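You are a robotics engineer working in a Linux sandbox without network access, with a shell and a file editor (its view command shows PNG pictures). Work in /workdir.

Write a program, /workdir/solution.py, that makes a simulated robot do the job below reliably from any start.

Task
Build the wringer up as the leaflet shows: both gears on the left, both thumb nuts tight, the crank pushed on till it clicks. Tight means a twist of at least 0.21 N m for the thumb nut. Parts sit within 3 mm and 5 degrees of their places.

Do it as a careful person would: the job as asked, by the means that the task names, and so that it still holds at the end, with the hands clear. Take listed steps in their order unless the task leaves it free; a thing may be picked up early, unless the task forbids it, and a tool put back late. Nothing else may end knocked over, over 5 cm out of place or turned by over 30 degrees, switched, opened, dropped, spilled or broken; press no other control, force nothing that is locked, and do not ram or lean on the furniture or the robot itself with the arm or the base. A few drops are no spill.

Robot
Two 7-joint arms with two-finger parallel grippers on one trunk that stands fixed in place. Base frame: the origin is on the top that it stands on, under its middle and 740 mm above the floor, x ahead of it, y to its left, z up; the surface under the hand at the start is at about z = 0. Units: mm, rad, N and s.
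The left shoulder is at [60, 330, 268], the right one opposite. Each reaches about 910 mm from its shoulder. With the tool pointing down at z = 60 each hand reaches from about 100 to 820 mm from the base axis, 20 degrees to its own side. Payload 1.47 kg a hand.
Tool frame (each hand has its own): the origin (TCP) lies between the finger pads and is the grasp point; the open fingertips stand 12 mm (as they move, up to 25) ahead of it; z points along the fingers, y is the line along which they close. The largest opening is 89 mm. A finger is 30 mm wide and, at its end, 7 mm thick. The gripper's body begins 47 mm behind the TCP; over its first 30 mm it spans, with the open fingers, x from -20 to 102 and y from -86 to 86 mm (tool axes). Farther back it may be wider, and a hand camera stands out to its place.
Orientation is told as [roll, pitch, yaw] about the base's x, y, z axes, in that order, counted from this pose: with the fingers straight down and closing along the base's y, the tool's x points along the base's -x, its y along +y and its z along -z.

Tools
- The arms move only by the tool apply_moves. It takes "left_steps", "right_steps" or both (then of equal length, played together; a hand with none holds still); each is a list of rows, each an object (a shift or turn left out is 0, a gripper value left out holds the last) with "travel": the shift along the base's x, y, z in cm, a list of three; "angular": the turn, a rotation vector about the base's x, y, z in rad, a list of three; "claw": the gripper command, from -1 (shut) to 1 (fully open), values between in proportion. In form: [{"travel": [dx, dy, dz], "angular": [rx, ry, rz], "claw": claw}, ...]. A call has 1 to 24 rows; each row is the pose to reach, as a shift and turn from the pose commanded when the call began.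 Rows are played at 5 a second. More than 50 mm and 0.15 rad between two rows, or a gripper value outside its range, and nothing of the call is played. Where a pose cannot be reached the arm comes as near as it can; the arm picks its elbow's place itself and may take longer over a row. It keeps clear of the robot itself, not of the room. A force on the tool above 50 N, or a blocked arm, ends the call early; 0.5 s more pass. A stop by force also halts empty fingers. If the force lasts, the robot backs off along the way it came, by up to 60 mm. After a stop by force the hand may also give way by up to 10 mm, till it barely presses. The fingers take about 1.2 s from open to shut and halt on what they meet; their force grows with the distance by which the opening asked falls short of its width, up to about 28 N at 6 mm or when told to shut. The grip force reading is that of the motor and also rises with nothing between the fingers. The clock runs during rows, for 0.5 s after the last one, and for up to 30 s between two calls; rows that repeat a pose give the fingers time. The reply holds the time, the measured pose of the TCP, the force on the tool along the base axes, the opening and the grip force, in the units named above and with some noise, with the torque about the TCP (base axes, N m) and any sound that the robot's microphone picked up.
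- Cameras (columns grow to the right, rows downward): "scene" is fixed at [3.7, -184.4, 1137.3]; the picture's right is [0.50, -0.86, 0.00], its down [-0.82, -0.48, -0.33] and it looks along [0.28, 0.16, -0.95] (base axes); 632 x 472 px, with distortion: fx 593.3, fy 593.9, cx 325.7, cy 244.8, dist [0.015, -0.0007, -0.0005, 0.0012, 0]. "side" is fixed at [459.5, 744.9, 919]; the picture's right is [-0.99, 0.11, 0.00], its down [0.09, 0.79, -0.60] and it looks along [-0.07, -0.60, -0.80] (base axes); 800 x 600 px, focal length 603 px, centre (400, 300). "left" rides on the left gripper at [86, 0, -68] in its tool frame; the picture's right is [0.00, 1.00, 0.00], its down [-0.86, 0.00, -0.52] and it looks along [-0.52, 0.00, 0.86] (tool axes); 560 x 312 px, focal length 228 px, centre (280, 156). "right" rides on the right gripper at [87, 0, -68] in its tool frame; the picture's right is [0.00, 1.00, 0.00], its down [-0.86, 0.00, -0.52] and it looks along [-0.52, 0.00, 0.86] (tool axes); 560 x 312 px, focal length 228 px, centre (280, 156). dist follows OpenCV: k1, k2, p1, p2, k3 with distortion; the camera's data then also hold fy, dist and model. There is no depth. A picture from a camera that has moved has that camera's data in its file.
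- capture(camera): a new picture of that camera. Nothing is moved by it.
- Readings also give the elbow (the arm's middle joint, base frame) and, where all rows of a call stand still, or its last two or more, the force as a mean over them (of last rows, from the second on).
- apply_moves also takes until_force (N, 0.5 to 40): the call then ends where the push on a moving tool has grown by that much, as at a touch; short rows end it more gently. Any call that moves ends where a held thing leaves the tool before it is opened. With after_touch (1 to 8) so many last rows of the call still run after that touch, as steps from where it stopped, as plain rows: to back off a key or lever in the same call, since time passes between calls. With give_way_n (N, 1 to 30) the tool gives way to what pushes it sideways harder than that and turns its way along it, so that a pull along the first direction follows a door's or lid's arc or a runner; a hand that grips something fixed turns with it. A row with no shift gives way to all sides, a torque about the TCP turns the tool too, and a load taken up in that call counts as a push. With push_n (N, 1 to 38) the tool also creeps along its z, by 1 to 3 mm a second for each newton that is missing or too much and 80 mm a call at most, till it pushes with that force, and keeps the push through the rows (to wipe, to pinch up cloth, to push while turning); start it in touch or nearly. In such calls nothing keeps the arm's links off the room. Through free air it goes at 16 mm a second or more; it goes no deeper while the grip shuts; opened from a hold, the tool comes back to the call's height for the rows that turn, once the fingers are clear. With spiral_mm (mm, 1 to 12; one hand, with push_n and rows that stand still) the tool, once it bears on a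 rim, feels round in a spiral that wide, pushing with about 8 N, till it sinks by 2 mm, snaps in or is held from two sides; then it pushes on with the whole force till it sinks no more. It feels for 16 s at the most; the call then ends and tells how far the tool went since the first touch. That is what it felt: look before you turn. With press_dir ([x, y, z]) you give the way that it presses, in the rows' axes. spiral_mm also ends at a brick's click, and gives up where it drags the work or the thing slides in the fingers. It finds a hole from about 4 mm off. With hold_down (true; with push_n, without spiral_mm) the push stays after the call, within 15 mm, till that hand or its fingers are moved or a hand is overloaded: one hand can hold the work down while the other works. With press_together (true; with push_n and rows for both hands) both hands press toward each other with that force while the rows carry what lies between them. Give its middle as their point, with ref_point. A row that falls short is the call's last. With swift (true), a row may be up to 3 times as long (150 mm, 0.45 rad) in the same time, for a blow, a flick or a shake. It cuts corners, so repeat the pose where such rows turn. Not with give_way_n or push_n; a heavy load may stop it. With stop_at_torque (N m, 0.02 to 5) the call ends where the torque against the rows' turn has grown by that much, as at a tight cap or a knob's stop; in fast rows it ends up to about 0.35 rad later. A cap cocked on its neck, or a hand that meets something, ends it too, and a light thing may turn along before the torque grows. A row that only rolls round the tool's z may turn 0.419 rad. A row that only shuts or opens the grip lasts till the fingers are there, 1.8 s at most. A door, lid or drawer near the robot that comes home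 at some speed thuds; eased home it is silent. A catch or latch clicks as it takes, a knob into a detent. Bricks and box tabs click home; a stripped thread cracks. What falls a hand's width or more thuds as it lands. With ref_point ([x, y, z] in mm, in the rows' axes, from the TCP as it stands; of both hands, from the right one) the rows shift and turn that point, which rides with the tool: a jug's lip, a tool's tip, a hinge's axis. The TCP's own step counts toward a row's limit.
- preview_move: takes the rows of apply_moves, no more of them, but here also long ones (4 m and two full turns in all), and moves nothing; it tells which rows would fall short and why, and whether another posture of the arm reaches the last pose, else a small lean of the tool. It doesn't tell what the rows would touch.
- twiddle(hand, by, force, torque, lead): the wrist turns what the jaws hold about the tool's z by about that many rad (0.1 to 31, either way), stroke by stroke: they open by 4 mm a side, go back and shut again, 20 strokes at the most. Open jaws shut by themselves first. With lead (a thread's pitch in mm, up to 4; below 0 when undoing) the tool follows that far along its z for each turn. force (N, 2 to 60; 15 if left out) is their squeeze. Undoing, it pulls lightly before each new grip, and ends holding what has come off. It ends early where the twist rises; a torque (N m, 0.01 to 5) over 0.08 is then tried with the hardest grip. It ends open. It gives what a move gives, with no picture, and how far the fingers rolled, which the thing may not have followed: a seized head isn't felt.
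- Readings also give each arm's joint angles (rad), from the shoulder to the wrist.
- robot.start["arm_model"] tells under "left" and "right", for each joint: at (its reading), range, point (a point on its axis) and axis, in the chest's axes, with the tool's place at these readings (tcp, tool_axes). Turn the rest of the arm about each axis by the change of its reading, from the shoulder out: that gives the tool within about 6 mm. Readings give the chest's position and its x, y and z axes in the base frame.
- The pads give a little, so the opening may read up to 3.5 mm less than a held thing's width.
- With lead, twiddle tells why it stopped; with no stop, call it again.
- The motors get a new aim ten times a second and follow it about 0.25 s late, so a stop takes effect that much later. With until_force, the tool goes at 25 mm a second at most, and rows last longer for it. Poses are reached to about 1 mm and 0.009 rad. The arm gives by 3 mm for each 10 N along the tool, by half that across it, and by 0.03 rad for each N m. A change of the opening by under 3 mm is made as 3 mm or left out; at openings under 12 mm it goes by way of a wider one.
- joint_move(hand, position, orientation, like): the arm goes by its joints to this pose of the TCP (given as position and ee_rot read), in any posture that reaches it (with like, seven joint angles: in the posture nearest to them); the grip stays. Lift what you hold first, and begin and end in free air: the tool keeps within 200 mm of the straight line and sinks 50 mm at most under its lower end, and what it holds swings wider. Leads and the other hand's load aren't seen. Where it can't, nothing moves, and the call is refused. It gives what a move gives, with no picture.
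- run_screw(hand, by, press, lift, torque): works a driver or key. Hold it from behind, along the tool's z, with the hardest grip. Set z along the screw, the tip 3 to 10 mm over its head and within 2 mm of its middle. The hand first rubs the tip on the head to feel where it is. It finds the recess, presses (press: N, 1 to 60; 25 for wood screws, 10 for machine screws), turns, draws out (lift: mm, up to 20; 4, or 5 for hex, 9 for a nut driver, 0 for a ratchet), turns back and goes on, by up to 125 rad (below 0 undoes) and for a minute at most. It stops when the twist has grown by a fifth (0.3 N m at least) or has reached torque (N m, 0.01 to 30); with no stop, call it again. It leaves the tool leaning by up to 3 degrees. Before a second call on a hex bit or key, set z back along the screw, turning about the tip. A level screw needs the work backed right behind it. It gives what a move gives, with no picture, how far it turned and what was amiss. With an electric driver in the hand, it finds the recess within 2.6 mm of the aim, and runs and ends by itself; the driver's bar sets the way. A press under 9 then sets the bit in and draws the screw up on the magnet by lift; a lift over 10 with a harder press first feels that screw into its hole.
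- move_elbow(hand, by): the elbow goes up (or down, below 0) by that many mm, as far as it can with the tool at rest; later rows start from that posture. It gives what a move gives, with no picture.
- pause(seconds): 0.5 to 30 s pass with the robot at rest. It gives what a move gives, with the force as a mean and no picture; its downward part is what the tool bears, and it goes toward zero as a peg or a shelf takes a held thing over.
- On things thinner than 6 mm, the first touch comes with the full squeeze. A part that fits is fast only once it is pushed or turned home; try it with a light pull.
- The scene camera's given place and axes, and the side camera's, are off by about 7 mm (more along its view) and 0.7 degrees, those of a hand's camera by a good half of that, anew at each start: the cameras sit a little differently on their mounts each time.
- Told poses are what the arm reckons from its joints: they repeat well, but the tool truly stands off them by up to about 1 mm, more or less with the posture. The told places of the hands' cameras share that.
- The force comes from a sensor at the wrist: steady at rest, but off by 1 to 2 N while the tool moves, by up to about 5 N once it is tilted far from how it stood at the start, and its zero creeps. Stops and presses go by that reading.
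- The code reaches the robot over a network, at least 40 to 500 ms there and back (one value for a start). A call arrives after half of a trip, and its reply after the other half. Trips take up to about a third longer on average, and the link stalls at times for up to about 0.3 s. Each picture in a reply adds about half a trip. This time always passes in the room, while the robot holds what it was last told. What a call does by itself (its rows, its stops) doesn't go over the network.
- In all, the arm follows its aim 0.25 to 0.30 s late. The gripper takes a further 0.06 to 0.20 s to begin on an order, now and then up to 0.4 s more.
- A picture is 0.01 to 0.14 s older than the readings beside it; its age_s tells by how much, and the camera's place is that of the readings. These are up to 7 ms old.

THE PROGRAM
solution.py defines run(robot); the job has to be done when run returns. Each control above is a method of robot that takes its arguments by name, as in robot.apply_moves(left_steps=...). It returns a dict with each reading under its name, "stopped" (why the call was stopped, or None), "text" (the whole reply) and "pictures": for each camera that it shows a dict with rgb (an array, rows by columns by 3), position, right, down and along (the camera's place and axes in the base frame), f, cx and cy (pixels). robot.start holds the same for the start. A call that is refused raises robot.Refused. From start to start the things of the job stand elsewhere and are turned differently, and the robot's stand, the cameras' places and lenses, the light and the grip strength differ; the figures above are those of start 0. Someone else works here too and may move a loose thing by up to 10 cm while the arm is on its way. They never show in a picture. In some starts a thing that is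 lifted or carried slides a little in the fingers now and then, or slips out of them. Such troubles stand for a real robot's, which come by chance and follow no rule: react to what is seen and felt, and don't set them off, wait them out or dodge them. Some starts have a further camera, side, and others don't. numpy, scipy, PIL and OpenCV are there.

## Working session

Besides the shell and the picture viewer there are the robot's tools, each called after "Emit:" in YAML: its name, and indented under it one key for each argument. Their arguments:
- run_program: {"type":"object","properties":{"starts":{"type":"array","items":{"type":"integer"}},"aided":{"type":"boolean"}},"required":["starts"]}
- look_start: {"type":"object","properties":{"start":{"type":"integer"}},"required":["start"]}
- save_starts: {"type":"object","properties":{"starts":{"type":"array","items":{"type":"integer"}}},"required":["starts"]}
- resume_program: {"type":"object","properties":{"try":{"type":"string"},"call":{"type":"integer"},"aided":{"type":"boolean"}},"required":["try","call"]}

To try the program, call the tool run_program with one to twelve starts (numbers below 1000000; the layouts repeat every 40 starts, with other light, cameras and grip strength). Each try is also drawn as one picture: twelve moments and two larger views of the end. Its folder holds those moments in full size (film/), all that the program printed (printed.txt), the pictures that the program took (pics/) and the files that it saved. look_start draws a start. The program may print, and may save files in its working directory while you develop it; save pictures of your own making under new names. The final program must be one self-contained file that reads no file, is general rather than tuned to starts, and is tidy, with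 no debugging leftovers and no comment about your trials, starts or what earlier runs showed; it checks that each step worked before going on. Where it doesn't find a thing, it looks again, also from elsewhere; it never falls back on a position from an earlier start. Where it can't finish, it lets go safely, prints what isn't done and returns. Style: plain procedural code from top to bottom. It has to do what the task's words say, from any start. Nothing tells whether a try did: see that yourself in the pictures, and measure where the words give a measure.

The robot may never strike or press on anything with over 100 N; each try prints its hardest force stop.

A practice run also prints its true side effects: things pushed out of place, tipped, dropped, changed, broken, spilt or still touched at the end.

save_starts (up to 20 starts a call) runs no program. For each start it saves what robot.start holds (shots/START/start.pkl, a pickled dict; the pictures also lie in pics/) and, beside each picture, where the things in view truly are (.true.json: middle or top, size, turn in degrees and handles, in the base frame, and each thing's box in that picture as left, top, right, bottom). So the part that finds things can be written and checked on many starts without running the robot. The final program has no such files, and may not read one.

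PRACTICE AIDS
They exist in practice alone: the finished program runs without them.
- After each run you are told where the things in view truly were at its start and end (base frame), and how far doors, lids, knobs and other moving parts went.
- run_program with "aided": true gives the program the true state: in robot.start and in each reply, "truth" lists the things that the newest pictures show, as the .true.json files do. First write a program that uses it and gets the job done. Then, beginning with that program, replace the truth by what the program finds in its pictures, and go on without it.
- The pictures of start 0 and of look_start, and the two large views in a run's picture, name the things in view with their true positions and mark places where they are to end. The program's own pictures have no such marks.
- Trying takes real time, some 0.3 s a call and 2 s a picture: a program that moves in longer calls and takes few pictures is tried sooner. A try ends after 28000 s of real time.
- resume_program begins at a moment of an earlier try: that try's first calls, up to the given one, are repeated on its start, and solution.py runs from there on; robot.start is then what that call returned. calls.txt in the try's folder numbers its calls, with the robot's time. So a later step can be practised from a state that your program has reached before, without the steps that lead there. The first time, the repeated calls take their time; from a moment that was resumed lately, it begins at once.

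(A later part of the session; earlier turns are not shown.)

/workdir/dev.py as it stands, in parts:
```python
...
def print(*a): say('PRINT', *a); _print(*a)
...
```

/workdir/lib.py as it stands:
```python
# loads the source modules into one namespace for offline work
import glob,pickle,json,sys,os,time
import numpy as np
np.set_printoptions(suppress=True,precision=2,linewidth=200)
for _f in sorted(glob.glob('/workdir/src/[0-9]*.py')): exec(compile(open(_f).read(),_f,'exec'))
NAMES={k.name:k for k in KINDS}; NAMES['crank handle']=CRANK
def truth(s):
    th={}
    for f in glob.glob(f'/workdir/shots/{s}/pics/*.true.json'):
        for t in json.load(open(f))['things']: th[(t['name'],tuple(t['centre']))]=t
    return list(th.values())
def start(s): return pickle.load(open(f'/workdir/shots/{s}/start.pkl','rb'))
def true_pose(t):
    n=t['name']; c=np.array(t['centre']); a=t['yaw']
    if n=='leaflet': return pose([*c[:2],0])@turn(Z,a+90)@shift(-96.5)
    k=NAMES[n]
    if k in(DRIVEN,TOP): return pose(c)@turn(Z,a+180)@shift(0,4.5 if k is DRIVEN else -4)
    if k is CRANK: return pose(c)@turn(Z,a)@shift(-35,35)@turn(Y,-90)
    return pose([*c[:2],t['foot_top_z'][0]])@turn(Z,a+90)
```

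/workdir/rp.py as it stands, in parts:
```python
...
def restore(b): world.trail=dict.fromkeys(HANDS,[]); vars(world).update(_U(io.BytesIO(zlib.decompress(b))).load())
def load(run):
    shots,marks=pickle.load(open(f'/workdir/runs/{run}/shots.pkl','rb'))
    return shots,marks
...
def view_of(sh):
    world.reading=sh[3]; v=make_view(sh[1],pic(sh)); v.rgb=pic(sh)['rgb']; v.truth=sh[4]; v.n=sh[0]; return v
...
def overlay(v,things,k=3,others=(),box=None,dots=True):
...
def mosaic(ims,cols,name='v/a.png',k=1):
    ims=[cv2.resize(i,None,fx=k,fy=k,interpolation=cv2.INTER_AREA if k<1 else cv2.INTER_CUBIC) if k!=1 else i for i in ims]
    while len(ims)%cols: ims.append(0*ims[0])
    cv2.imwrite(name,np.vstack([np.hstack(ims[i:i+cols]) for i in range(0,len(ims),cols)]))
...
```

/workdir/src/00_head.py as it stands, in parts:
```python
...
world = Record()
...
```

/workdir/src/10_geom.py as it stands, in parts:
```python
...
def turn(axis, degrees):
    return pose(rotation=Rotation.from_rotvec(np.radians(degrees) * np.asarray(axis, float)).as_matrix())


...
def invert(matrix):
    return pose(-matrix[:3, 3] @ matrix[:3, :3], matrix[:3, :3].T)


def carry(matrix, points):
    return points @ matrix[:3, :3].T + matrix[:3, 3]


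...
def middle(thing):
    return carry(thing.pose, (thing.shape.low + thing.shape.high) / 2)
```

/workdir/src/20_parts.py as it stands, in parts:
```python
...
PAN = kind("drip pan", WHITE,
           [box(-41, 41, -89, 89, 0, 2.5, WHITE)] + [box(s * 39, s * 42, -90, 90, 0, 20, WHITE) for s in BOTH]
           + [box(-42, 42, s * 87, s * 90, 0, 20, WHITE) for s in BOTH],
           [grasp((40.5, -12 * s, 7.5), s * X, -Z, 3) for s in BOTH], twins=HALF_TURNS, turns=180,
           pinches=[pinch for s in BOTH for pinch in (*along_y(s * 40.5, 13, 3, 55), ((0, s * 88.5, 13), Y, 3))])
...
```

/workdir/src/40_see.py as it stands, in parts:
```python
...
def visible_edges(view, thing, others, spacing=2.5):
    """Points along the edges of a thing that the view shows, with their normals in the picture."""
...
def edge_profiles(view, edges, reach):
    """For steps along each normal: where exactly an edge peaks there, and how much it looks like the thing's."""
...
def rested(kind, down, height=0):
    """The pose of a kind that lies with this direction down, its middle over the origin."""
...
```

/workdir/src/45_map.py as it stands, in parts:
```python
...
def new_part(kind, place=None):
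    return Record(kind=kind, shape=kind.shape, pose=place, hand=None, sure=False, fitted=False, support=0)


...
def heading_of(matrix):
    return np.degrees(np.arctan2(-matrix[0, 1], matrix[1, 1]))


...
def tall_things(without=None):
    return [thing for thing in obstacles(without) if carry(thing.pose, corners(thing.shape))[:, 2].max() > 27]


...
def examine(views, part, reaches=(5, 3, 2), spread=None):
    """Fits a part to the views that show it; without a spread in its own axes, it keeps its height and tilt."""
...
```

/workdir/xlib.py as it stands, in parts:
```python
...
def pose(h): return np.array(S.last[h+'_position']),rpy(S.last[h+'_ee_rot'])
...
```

```bash
cd /workdir && cat > t_x.py <<'EOF'
from rp import *
shots,marks=load('035_start214')
m=[m for m in marks if m[0]=='pick_up' and m[1]<=241][-1]; restore(m[2])
p=[p for p in world.parts if p.kind is PAN][0]
vs=[view_of(s) for s in shots if 190<=s[0]<=245]
print([v.n for v in vs])
mosaic([overlay(v,[p],1,[world.frame],dots=False) for v in vs][-9:],3)
EOF
python3 t_x.py; sed -n 1,3p runs/035_start223/calls.txt; sed -n 758,776p runs/035_start223/calls.txt; ls runs/*/shots.pkl | wc -l
```

```text
[192, 195, 198, 201, 206, 213, 216, 222, 227, 232, 238, 241]
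1 4.4 s joint_move
2 8.6 s joint_move
3 12.6 s joint_move
758 1724.4 s pause
759 1724.8 s capture
760 1736.9 s joint_move
761 1738.2 s pause
762 1738.5 s capture
763 1744.0 s joint_move
764 1748.0 s joint_move
765 1750.3 s joint_move
766 1751.6 s pause
767 1751.9 s capture
768 1756.8 s joint_move
769 1759.2 s joint_move
770 1763.3 s joint_move
771 1765.7 s joint_move
772 1768.3 s joint_move
773 1769.6 s pause
774 1769.8 s capture
775 1773.2 s apply_moves
776 1777.7 s joint_move
16
```

View /workdir/v/a.png

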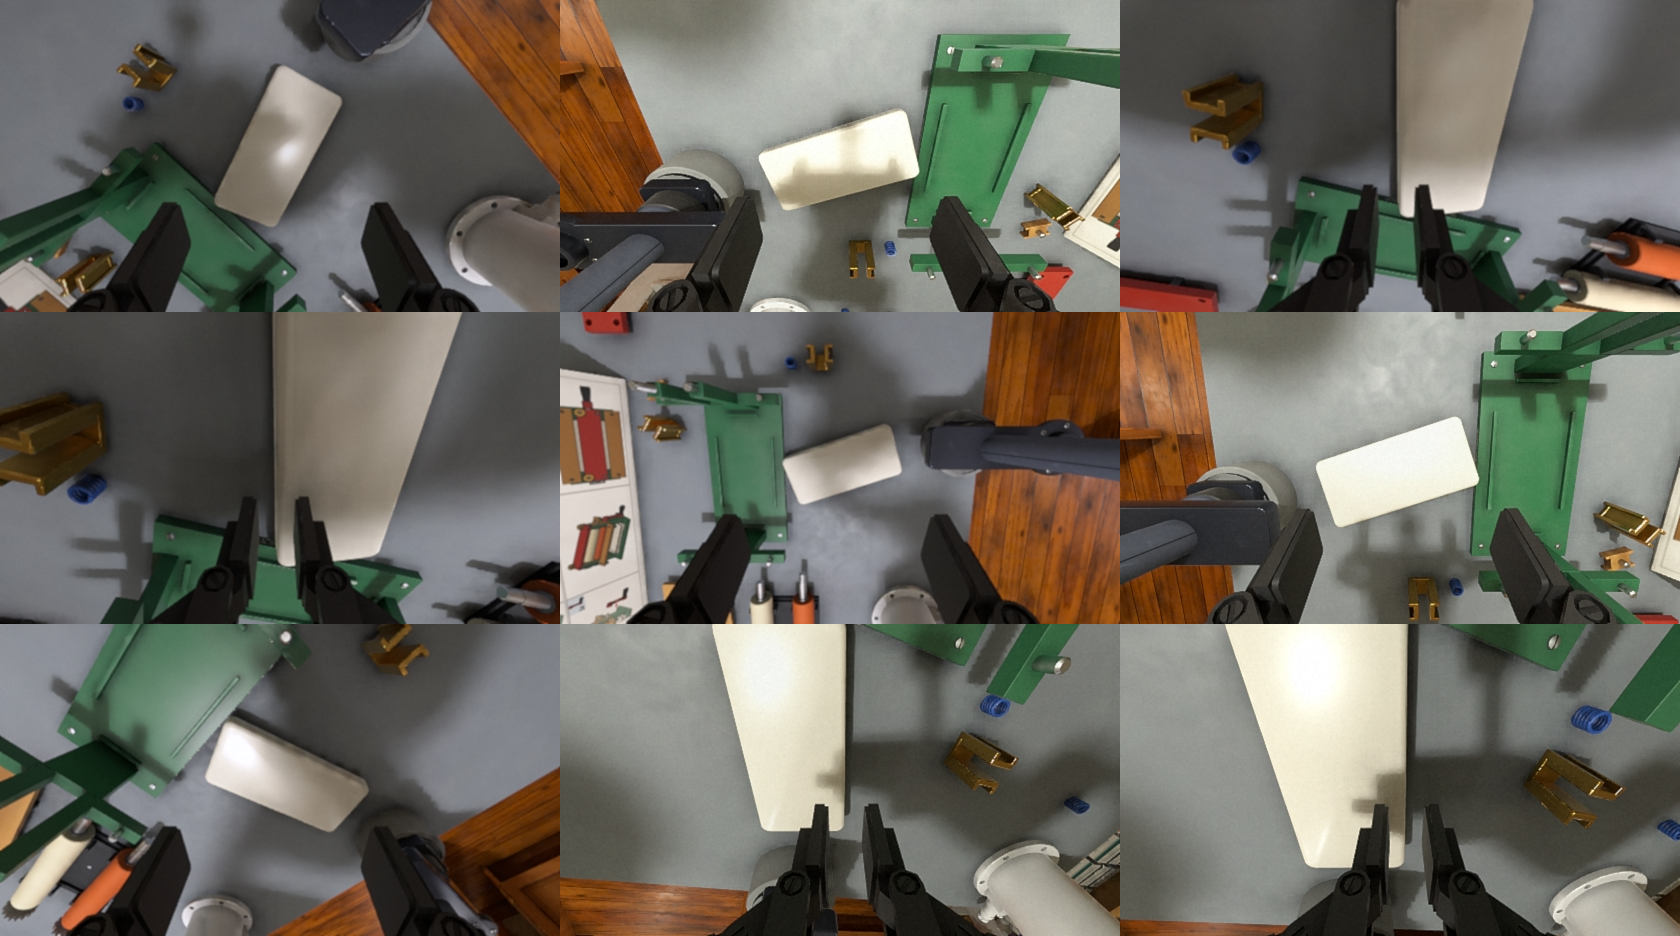

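```bash
cd /workdir && ls -la runs/*/shots.pkl | awk '{print $5,$9}'; cat > t_x.py <<'EOF'
from rp import *
import glob
def both(vs,p):
    out=[]
    for flip in (0,1):
        q=new_part(PAN,pose(middle(p)*[1,1,0])@turn(Z,heading_of(p.pose))@rested(PAN,Z if flip else -Z)); examine(vs,q)
        # strength of edges along inner creases
        tot=[];
        for v in vs:
            e=visible_edges(v,q,tall_things(p)); f,m=edge_profiles(v,e,2)
            b=(m*(np.abs(f)<1.5)).max(1,initial=0)
            loc=carry(invert(q.pose),e.points); inner=(np.abs(loc[:,0])<40)&(np.abs(loc[:,1])<88)
            tot.append((round(float(b[inner].mean()),2) if inner.any() else None, round(float(b[~inner&~e.contour].mean()),2) if (~inner&~e.contour).any() else None))
        out.append((round(float(q.support),2),tot))
    return out
shots,marks=load('035_start214')
for name,n,st in marks:
    if name=='pick_up' and n<400:
        restore(st); p=[p for p in world.parts if p.kind is PAN][0]; p.sure=False
        vs=[view_of(s) for s in shots if s[0]<=n and (n>150 or 85<s[0]<100)][-2:] 
        print(n,both(vs,p))
ims=[]
for n in (163,166,201,206):
    v=view_of([s for s in shots if s[0]==n][0]); restore([m for m in marks if m[0]=='pick_up' and m[1]>=n][0][2]); p=[p for p in world.parts if p.kind is PAN][0]
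    ims+=[overlay(v,[p],3,[world.frame],(600,500),dots=False),overlay(v,[p],3,[world.frame],(600,500))]
mosaic(ims[0::2]+ims[1::2],4,k=0.8)
EOF
python3 t_x.py
```

```text
8214737 runs/009_start0/shots.pkl
9679912 runs/009_start8/shots.pkl
18253036 runs/010_start0/shots.pkl
27002049 runs/010_start8/shots.pkl
19897064 runs/012_start10/shots.pkl
34827157 runs/012_start12/shots.pkl
40460239 runs/013_start0/shots.pkl
33453789 runs/013_start10/shots.pkl
30419667 runs/020_start102/shots.pkl
37908873 runs/021_start76/shots.pkl
38437336 runs/024_start67/shots.pkl
12374040 runs/026_start67/shots.pkl
18 runs/027_start67/shots.pkl
12414745 runs/028_start67/shots.pkl
14085933 runs/029_start54/shots.pkl
38583914 runs/035_start214/shots.pkl
141 [(0.73, [(None, None), (0.41, None)]), (0.84, [(None, None), (None, None)])]
166 [(0.9, [(0.86, None), (0.66, 0.96)]), (0.88, [(None, None), (None, 0.96)])]
206 [(0.8, [(0.1, None), (0.04, 0.24)]), (0.81, [(None, None), (None, 0.34)])]
232 [(0.76, [(0.04, None), (0.47, 0.27)]), (0.84, [(None, None), (None, 0.55)])]
258 [(0.85, [(0.16, None), (0.2, 0.86)]), (0.88, [(None, None), (None, 0.86)])]
283 [(0.88, [(0.08, None), (0.31, 0.69)]), (0.89, [(None, None), (None, 0.71)])]
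309 [(0.71, [(0.3, None), (0.6, 0.04)]), (0.85, [(None, None), (None, 0.76)])]
335 [(0.75, [(0.07, None), (0.54, 0.23)]), (0.86, [(None, None), (None, 0.65)])]
360 [(0.91, [(0.06, None), (0.31, 0.77)]), (0.9, [(None, None), (None, 0.76)])]
385 [(0.75, [(0.04, None), (0.49, 0.26)]), (0.86, [(None, None), (None, 0.59)])]
```

View /workdir/v/a.png

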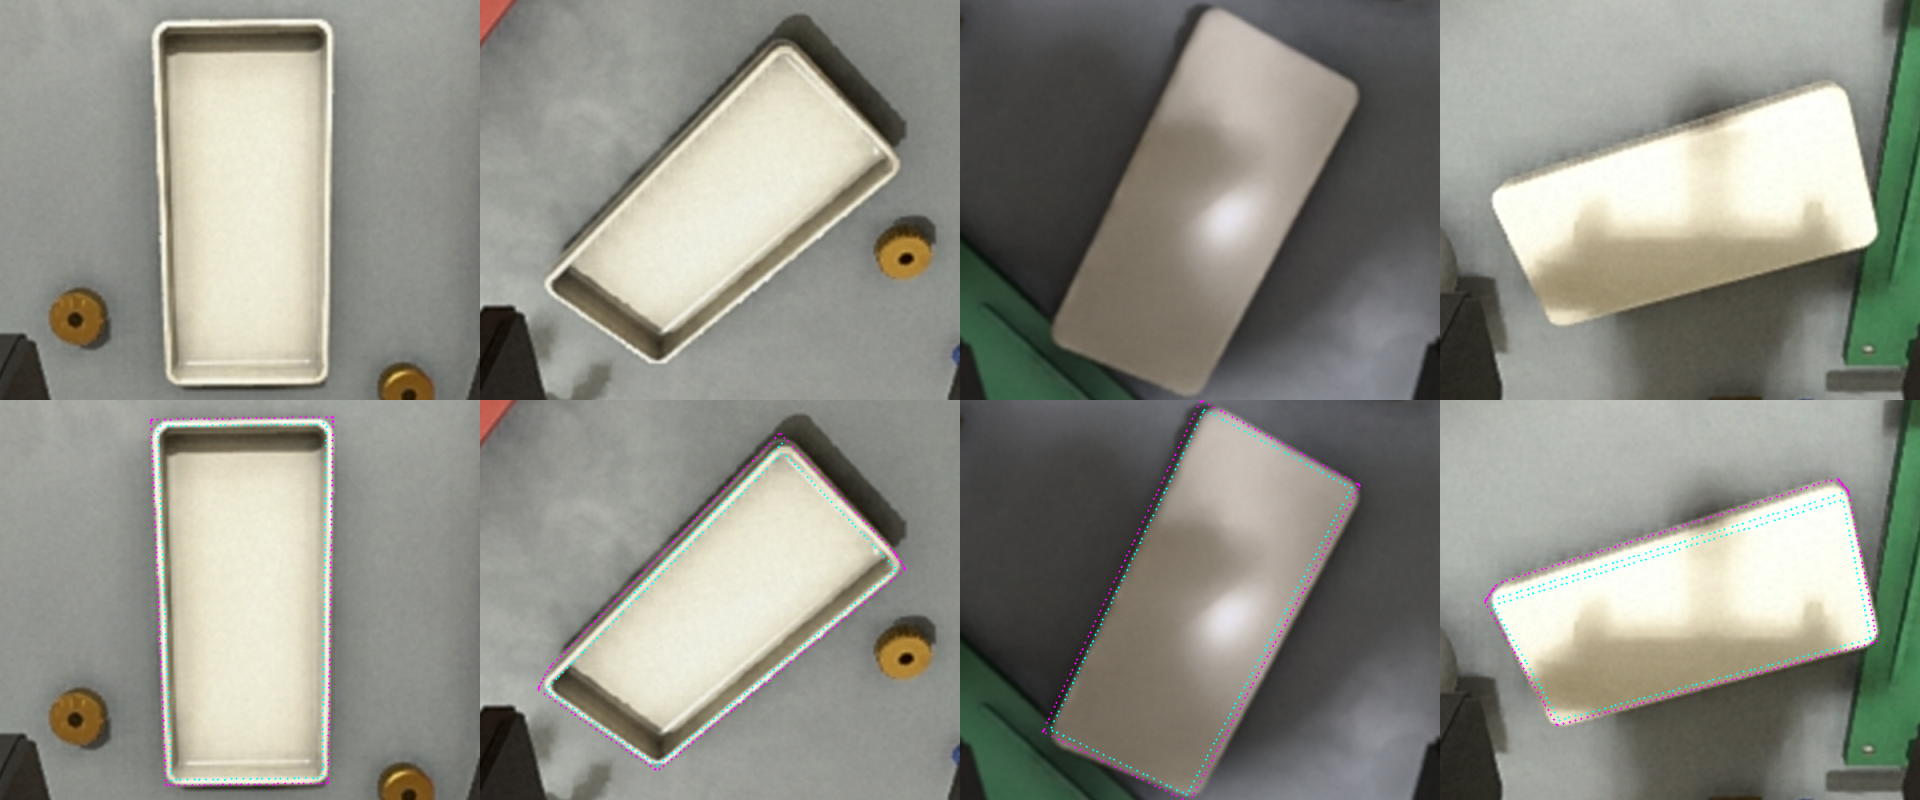

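```bash
cd /workdir && wc -l src/*.py && cat src/00_head.py src/10_geom.py src/20_parts.py
```

```text
    44 src/00_head.py
   202 src/10_geom.py
   160 src/20_parts.py
   316 src/30_arm.py
   160 src/35_move.py
   350 src/40_see.py
   303 src/45_map.py
   330 src/50_hold.py
   349 src/60_fit.py
    54 src/70_run.py
  2268 total
"""Builds the bench wringer in the order of its leaflet.

The hand cameras find the frame and the parts and fit solid models to their edges. One hand carries
each part to just above its place, both cameras measure it there against the frame, and it goes in
under a force guard. Lengths are in mm, poses are 4 x 4 matrices in the base frame.
"""
import contextlib
import functools
import itertools
from types import SimpleNamespace as Record

import cv2
import numpy as np
from scipy.ndimage import map_coordinates
from scipy.sparse.csgraph import shortest_path
from scipy.spatial.transform import Rotation

HANDS = ("left", "right")
OTHER = {"left": "right", "right": "left"}
X, Y, Z = np.eye(3)
FINGERS_DOWN = np.diag([-1.0, 1.0, -1.0])
WIDE_OPEN = 89.0
EDGE_STEP = 1.2
MAP_CELL = 2.5
WORK_SPAN = 570
BOTH = (1, -1)
PAIRS = list(itertools.product(BOTH, BOTH))
HOLE, STEEL, DARK, GREEN, BRASS, BLUE, RED, ORANGE, TAN, CREAM, WHITE = range(11)

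world = Record()


class Setback(Exception):
    """A move or a step did not work out."""


class Loss(Setback):
    """A part is nowhere to be seen."""


class Refusal(Setback):
    """The robot declined a call, and nothing moved."""


# ---------------------------------------------------------------- poses and solids

def pose(position=(0, 0, 0), rotation=np.eye(3)):
    matrix = np.eye(4)
    matrix[:3, :3], matrix[:3, 3] = rotation, position
    return matrix


def shift(x=0, y=0, z=0):
    return pose((x, y, z))


def turn(axis, degrees):
    return pose(rotation=Rotation.from_rotvec(np.radians(degrees) * np.asarray(axis, float)).as_matrix())


def unit(vectors):
    vectors = np.asarray(vectors, float)
    return vectors / np.maximum(np.linalg.norm(vectors, axis=-1, keepdims=True), 1e-9)


def invert(matrix):
    return pose(-matrix[:3, 3] @ matrix[:3, :3], matrix[:3, :3].T)


def carry(matrix, points):
    return points @ matrix[:3, :3].T + matrix[:3, 3]


def nudge(matrix, change):
    """The pose after a shift and a turn in its own axes."""
    return matrix @ pose(change[:3], Rotation.from_rotvec(change[3:]).as_matrix())


def difference(start, end):
    """The shift and the rotation vector, in base axes, from one pose to another."""
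    return end[:3, 3] - start[:3, 3], Rotation.from_matrix(end[:3, :3] @ start[:3, :3].T).as_rotvec()


def apart(first, second):
    return float(np.linalg.norm(first[:3, 3] - second[:3, 3]))


def blend(start, end, share):
    travel, spin = difference(start, end)
    return pose(start[:3, 3] + share * travel, Rotation.from_rotvec(share * spin).as_matrix() @ start[:3, :3])


def squared_up(columns):
    left, _, right = np.linalg.svd(np.column_stack(columns))
    return left @ right


def box(x0, x1, y0, y1, z0, z1, tint):
    low, high = np.array([x0, y0, z0], float), np.array([x1, y1, z1], float)
    return [*(low + high) / 2, *np.abs(high - low) / 2, -1, tint]


def rod(axis, a, b, radius, start, end, tint):
    """A cylinder along axis 0, 1 or 2; a and b are its other two coordinates."""
    return [*np.insert([float(a), b], axis, (start + end) / 2),
            *np.insert([float(radius), radius], axis, abs(end - start) / 2), axis, tint]


def solid(pieces):
    rows = np.array(pieces, float)
    centre, half, axis = rows[:, :3], rows[:, 3:6], rows[:, 6].astype(int)
    return Record(centre=centre, half=half, axis=axis, tint=rows[:, 7].astype(int),
                  round=(axis[:, None] >= 0) & (axis[:, None] != np.arange(3)),
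                  low=(centre - half).min(0), high=(centre + half).max(0), balls=None, creases=None, hulls=None)


def distance(shape, points):
    """Signed distance of points from a solid, in the solid's own axes."""
    offset = np.abs(points[:, None] - shape.centre)
    radial = np.sqrt((offset ** 2 * shape.round).sum(2, keepdims=True))
    over = np.where(shape.round, radial, offset) - shape.half
    outside = (np.maximum(over, 0) ** 2 * np.where(shape.round, 0.5, 1)).sum(2)
    return (np.sqrt(outside) + np.minimum(over.max(2), 0)).min(1)


def crossing(start, ray):
    """Where rays enter and leave the cube of half side one."""
    near, far = (-1 - start) / ray, (1 - start) / ray
    return np.maximum(np.minimum(near, far).max(-1), 0), np.minimum(np.maximum(near, far).min(-1), 1)


def blocked(shape, eye, points, grow=-0.2):
    """Which points the solid hides from the eye."""
    ray, size = eye - points + 1e-9, (shape.high - shape.low) / 2 + grow
    hit = np.less(*crossing((points - (shape.high + shape.low) / 2) / size, ray / size))
    half = np.maximum(shape.half + grow, 0.01)
    start, ray = (points[hit, None] - shape.centre) / half, ray[hit, None] / half
    enter, leave = crossing(start, ray)
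    a, b = (ray * ray * shape.round).sum(2) + 1e-12, (ray * start * shape.round).sum(2)
    gap = b * b - a * ((start * start * shape.round).sum(2) - 1)
    root = np.sqrt(np.maximum(gap, 0))
    hit[hit] = ((gap > 0) & (np.maximum(enter, (-b - root) / a) < np.minimum(leave, (-b + root) / a))).any(1)
    return hit


def balls(shape):
    """Rows of x, y, z and radius that fill a solid."""
    if shape.balls is None:
        rows = []
        for centre, half, curved, tint in zip(shape.centre, shape.half, shape.round, shape.tint):
            radius = half.min()
            if tint != HOLE:
                counts = np.ceil(2 * (half - radius) / max(1.4 * radius, 7)).astype(int) + 1
                grid = np.array(list(itertools.product(
                    *(np.linspace(radius - h, h - radius, n) for h, n in zip(half, counts)))))
                reach = np.linalg.norm(grid * curved, axis=1, keepdims=True)
                grid = np.where(curved, grid * np.minimum(1, (half - radius) / np.maximum(reach, 1e-6)), grid)
                rows += [[*(centre + point), radius] for point in grid]
        shape.balls = np.array(rows)
    return shape.balls


def coarse(rows, cell=28):
    """Fewer and larger balls that enclose these."""
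    cells = np.unique(np.round(rows[:, :3] / cell), axis=0, return_inverse=True)[1].ravel()
    merged = []
    for group in (rows[cells == index] for index in range(cells.max() + 1)):
        centre = np.average(group[:, :3], 0, group[:, 3] ** 3)
        merged.append([*centre, (np.linalg.norm(group[:, :3] - centre, axis=1) + group[:, 3]).max()])
    return np.array(merged)


def hulls(shape):
    """For each piece, 24 points that span it."""
    if shape.hulls is None:
        ring = np.radians(np.arange(24) // 2 * 30)
        drum = np.column_stack([np.tile(BOTH, 12), np.cos(ring), np.sin(ring)])
        cube = np.array(list(itertools.product(BOTH, repeat=3)) * 3)
        shape.hulls = np.array([centre + half * (cube if axis < 0 else np.roll(drum, axis, 1))
                                for centre, half, axis in zip(shape.centre, shape.half, shape.axis)])
    return shape.hulls


def spaced(half):
    count = max(int(2 * half / EDGE_STEP), 1)
    return ((np.arange(count) + 0.5) / count * 2 - 1)[:, None] * half


def edge_rows(points, along, outward, tint):
    return np.column_stack([points, *np.broadcast_arrays(along, outward, points)[:2], np.full(len(points), tint)])


def creases(shape):
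    """Rows of point, direction, outward direction and tint along the solid's sharp edges."""
    if shape.creases is None:
        rows = []
        for centre, half, axis, tint in zip(shape.centre, shape.half, shape.axis, shape.tint):
            lines = []
            for index in range(3):
                along, first, second = np.roll(np.eye(3), -index, 0)
                if axis < 0:
                    lines += [(centre + spaced(half[index]) * along + (a * first + b * second) * half,
                               along, a * first, b * second) for a, b in PAIRS]
                elif axis == index:
                    angles = spaced(np.pi * (half @ first)) / (half @ first)
                    radial = np.cos(angles) * first + np.sin(angles) * second
                    lines += [(centre + (radial + end * along) * half, np.cross(along, radial), radial, end * along)
                              for end in BOTH]
            for points, along, first, second in lines:
                sharp = sum(distance(shape, points + 0.08 * (a * first + b * second)) < 0 for a, b in PAIRS) == 1
                outward, shade = (-first, shape.tint[0]) if tint == HOLE else (unit(first + second), tint)
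                rows.append(edge_rows(points, along, outward, shade)[sharp])
        shape.creases = np.vstack(rows)
    return shape.creases


def limbs(shape, eye):
    """The same rows along the lines where round pieces turn away from the eye."""
    rows = [np.zeros((0, 10))]
    for centre, half, axis, tint in zip(shape.centre, shape.half, shape.axis, shape.tint):
        along, first, second = np.roll(np.eye(3), -axis, 0)
        a, b = (eye - centre) @ first, (eye - centre) @ second
        if axis >= 0 and tint != HOLE and np.hypot(a, b) > 1.05 * (half @ first):
            for angle in np.arctan2(b, a) + np.array(BOTH) * np.arccos((half @ first) / np.hypot(a, b)):
                radial = np.cos(angle) * first + np.sin(angle) * second
                rows.append(edge_rows(centre + spaced(half[axis]) * along + radial * half, along, radial, tint))
    return np.vstack(rows)


def corners(shape):
    return np.array(list(itertools.product(*zip(shape.low, shape.high))))


def farthest(shape, first, second):
    """How far a solid's corners move at the most from one pose to another."""
    return np.linalg.norm(carry(first - second, corners(shape)), axis=1).max()


def lowest(thing):
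    return carry(thing.pose, hulls(thing.shape))[..., 2].min()


def middle(thing):
    return carry(thing.pose, (thing.shape.low + thing.shape.high) / 2)


# ---------------------------------------------------------------- the things of the job

HALF_TURNS = [turn(Z, 0), turn(Z, 180)]
ROLLS = [turn(Y, angle) for angle in (0, 12, -12, 22, -22, 35, -35, 48, -48)]
ALL_TURNS = [turn(Z, angle) for angle in range(0, 360, 30)]


def fingertip(width):
    """How far the fingertips stand ahead of the TCP at this opening."""
    return np.sqrt(55 ** 2 - (width / 2 - 9) ** 2) - 30


@functools.cache
def gripper(width, camera=True):
    tip, pad = fingertip(width), width / 2
    swing = np.arcsin((pad - 9) / 55) + 0.42
    pieces = []
    for side in BOTH:
        root, joint = np.array([pad + 11, tip - 45]), np.array([pad + 26, tip - 61])
        knuckle = np.array([35 + 51 * np.sin(swing), -91 + 51 * np.cos(swing)])
        pieces += [box(-15.5, 15.5, side * pad, side * (pad + 7.5), tip - 39, tip, DARK),
                   box(-8.5, 8.5, side * (pad + 4), side * (pad + 13.5), tip - 45, tip - 10, DARK),
                   rod(0, side * root[0], root[1], 6.5, -13, 13, DARK)]
        pieces += [rod(0, side * y, z, 8, -8, 8, DARK)
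                   for y, z in ((root + joint) / 2, joint, (joint + knuckle) / 2, knuckle)]
    pieces += [box(-21, 21, -52, 52, -59, -47, WHITE), box(-27, 27, -54, 54, -107, -53, WHITE),
               box(-38, 38, -50, 50, -165, -89, WHITE), box(-62, -32, -20, 20, -125, -83, DARK)]
    if camera:
        pieces += [box(72, 108, -16, 16, -100, -63, DARK), box(36, 80, -10, 10, -132, -95, DARK)]
    return solid(pieces)


def grasp(tips, closing, approach, width):
    """A way to hold a part: the tool's pose in the part's axes, with the fingertips' middle at tips."""
    closing, approach = unit(closing), unit(approach)
    axes = np.column_stack([np.cross(closing, approach), closing, approach])
    return Record(pose=pose(np.asarray(tips) - approach * fingertip(width), axes), width=width)


def from_above(height, width, raised):
    """Grasps across y with the fingertips at a height: upright, and leaning with the tips raised by so much."""
    return [grasp((0, 0, height + raised * abs(side)), Y, 0.36 * side * X - Z, width) for side in (0, *BOTH)]


def along_y(x, z, width, *offsets):
    """Pinches across x, in the middle of a long part and so far to either side of it."""
    return [((x, y, z), X, width) for y in (0, *offsets, *(-offset for offset in offsets))]


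def channel(height):
    """The four flanges by which a fork or a block rides on the posts."""
    return [box(a * 11, a * 18, b * 8, b * 11.5, 0, height, BRASS) for a, b in PAIRS]


def roller(tint, shaft_end):
    return [rod(1, 0, 0, 18, -95, 95, tint), rod(1, 0, 0, 6, -shaft_end, 125, STEEL),
            rod(1, 0, 0, 18.5, 124, 134, STEEL)]


def kind(name, tint, pieces, grasps=(), count=1, rests=(), twins=HALF_TURNS[:1], turns=360, rack=0,
         pinches=(), ready=-Z):
    """A kind of thing, in the axes that it has in the wringer.

    grasps are those that can fit it. rests are the directions that can point down when it lies, from the
    usual one on, and ready is the one that it is fitted from. twins are the turns that leave it as it is,
    and turns is the range in degrees over which it looks different. rack is the height of its rack.
    pinches are the middle, the direction and the width of each pair of faces that the pads can hold.
    """
    return Record(name=name, tint=tint, shape=solid(pieces), grasps=list(grasps), count=count,
                  rests=[unit(down) for down in rests or [-Z]], twins=twins, turns=turns, rack=rack,
                  pinches=list(pinches), ready=ready)


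FRAME = kind("frame", GREEN, [box(-62, 62, -126, 126, 0, 10, GREEN)] + [
    piece for s in BOTH for piece in (
        box(-27, 27, s * 103, s * 117, 9, 76, GREEN), box(-25, 25, s * 91.5, s * 95.5, 9, 15, GREEN),
        box(s * 43.5, s * 47.5, -60, 60, 9, 15, GREEN), rod(2, 20, s * 110, 4, 159, 182, STEEL),
        rod(2, -20, s * 110, 4, 159, 173, STEEL))] + [
    piece for a, s in PAIRS for piece in (
        box(a * 13, a * 27, s * 103, s * 117, 75, 160, GREEN), box(a * 26, a * 76, s * 103, s * 117, 74, 88, GREEN),
        rod(2, a * 58, s * 110, 3, 87, 100, STEEL))])
LEAFLET = kind("leaflet", WHITE, [box(0, 3, -210, 210, 0, 299, WHITE)], rests=[(0.47, 0, -0.883)])
LEAFLET_STAND = solid([box(-4, 170, -213, 213, -4, 303, WHITE)])
CRADLE = solid([box(-27, 27, s * 52, s * 68, -30, 0, DARK) for s in BOTH] + [box(-37, 37, -70, 70, -30, -25, DARK)])
RACK = solid([box(-36, 36, s * 58, s * 76, -12, -0.5, DARK) for s in BOTH] + [box(-36, 36, -70, 70, -12, -8, DARK)])

PAN = kind("drip pan", WHITE,
           [box(-41, 41, -89, 89, 0, 2.5, WHITE)] + [box(s * 39, s * 42, -90, 90, 0, 20, WHITE) for s in BOTH]
           + [box(-42, 42, s * 87, s * 90, 0, 20, WHITE) for s in BOTH],
           [grasp((40.5, -12 * s, 7.5), s * X, -Z, 3) for s in BOTH], twins=HALF_TURNS, turns=180,
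           pinches=[pinch for s in BOTH for pinch in (*along_y(s * 40.5, 13, 3, 55), ((0, s * 88.5, 13), Y, 3))])
FORK = kind("bearing fork", BRASS,
            [box(-12, 12, -11.5, 11.5, 0, 6, BRASS)] + [box(s * 7, s * 12, -11.5, 11.5, 0, 50, BRASS) for s in BOTH]
            + channel(50), from_above(39.5, 23, 1), count=2, rests=[-Z, X, Y, Z], twins=HALF_TURNS,
            turns=180, pinches=[((0, 0, 25), Y, 23), ((0, 0, 25), X, 36), ((0, 0, 25), Z, 50)])
ROLLER_GRASPS = [grasp((0, -10 * s, -8), s * X, -Z, 36) for s in BOTH]
DRIVEN = kind("driven roller", ORANGE, roller(ORANGE, 143), ROLLER_GRASPS, twins=ROLLS, rack=12,
              pinches=along_y(0, 0, 36, 55))
TOP = kind("top roller", CREAM, roller(CREAM, 126), ROLLER_GRASPS, twins=ROLLS, rack=12,
           pinches=along_y(0, 0, 36, 55))
BLOCK = kind("pressure block", BRASS,
             [box(-12, 12, -11.5, 11.5, 0, 12, BRASS), rod(2, 0, 0, 4, 11, 22, STEEL)] + channel(12),
             from_above(6, 23, 1.5), count=2, rests=[-Z, X, Y, (0, 4, 3), (5, 0, 7)], twins=HALF_TURNS, turns=180,
             pinches=[((0, 0, 7), Y, 23), ((0, 0, 7), X, 36)])
SPRING = kind("pressure spring", BLUE, [rod(2, 0, 0, 7.9, 1.8, 16.2, BLUE), rod(2, 0, 0, 6.2, 0, 18, BLUE)],
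              from_above(10.5, 16.5, 0), count=2, rests=[-Z, X], twins=ALL_TURNS, turns=0,
              pinches=[((0, 0, 9), Y, 16.5), ((0, 0, 9), Z, 18)])
BAR = kind("top bar", RED,
           [box(-28, 28, -122, 122, 0, 10, RED)] + [rod(2, a * 20, s * 110, 5, -0.12, 10.12, HOLE) for a, s in PAIRS],
           [grasp((0, 0, 0), s * X, -Z, 56) for s in BOTH], turns=180, rack=12,
           pinches=along_y(0, 5, 56, 50, 95))
NUT = kind("thumb nut", BRASS, [rod(2, 0, 0, 13.7, 0, 13, BRASS), rod(2, 0, 0, 4, -0.12, 13.12, HOLE)],
           [grasp((0, 0, 3), Y, -Z, 27)], count=2, rests=[-Z, X], twins=ALL_TURNS, turns=0,
           pinches=[((0, 0, 6.5), Y, 27), ((0, 0, 6.5), Z, 13)])
BOARD = kind("feed board", TAN,
             [box(-21, 21, -122, 122, 0, 8, TAN)] + [rod(2, 0, s * 110, 4, -0.12, 8.12, HOLE) for s in BOTH],
             [grasp((0, y, 2 - y / 30), s * X, -y / 150 * Y - Z, 42) for s in BOTH for y in (0, 30)],
             count=2, rests=[-Z, (1, 0, -1.8), (-1, 0, -1.8)], turns=180, rack=12, pinches=along_y(0, 4, 42, 50, 100))
CRANK = kind("crank", RED,
             [rod(1, 0, 0, 12, -20.5, 0, RED), rod(1, 0, 0, 9.3, -23, -19.5, RED),
              box(-7.3, 7.3, -18.8, -5.8, -69, 0, RED), rod(1, 0, -69, 11.5, -19.5, -2, RED),
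              rod(1, 0, -69, 9.3, -45, -19, DARK), rod(1, 0, -69, 11.2, -67, -44, DARK),
              rod(1, 0, -69, 7, -69.5, -66, DARK)],
             [grasp((0, -1 - 15.5 * np.sin(lean) - 3, -4 * np.sin(lean)), X, (0, np.cos(lean), -np.sin(lean)), 24)
              for lean in (0.2, 0.35, 0.5)],
             rests=[X, -X, Y], ready=Y, pinches=[((0, -55, -69), Z, 23), ((0, -11, 0), X, 24)])
FAMILIES = [BOARD], [BAR], [DRIVEN], [TOP], [PAN], [CRANK], [FORK, BLOCK, NUT], [SPRING]
KINDS = sum(FAMILIES, [])


def step(name, kind, seat, clear, entry, way=Z, release=None, push=10, aside=0, short=2.5):
    """A step of the leaflet, in the frame's axes.

    The part is let go at release, which is its seat unless told. It comes there along the way, first
    stopping so many mm off to be clear of the frame, and again just before its entry. It is in when it is
    less than short from its release. Where it could settle to either side, it is then moved aside along x.
    """
    return Record(name=name, kind=kind, seat=seat, release=seat if release is None else release, way=way,
                  stops=(clear, (clear + entry) / 2, entry, entry / 2, 0), push=push, aside=aside, short=short)


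SIDES = (("left", 110), ("right", -110))
BOARD_LEAN = 24.5
STEPS = [
    step("drip pan", PAN, shift(0, 0, 10), 205, 12),
    *(step(f"{side} bearing fork", FORK, shift(0, y, 76), 135, 90) for side, y in SIDES),
    step("driven roller", DRIVEN, shift(0, 0, 88), 135, 52, aside=-0.7),
    step("top roller", TOP, shift(0, 0, 124), 100, 16, aside=1.2),
    *(step(f"{side} pressure block", BLOCK, shift(0, y, 130), 73, 28, release=shift(0, y, 138), push=0, aside=-2)
      for side, y in SIDES),
    *(step(f"{side} spring", SPRING, shift(-1, y, 142), 70, 22, push=4) for side, y in SIDES),
    step("top bar", BAR, shift(0, 0, 160), 52, 28),
    *(step(f"{side} thumb nut", NUT, shift(20, y, 170), 32, 6, release=shift(20, y, 182), push=5, short=-0.2)
      for side, y in SIDES),
    *(step(f"{side} feed board", BOARD, shift(s * 58, 0, 88), 65, 10, turn(Y, s * BOARD_LEAN)[:3, 2],
           shift(s * 58, 0, 100) @ turn(Y, s * BOARD_LEAN) @ shift(z=-3), 0)
      for side, s in (("near", -1), ("far", 1))),
    step("crank", CRANK, shift(0, -126.5, 88), 60, 16, -Y, shift(0, -134, 88))]
```

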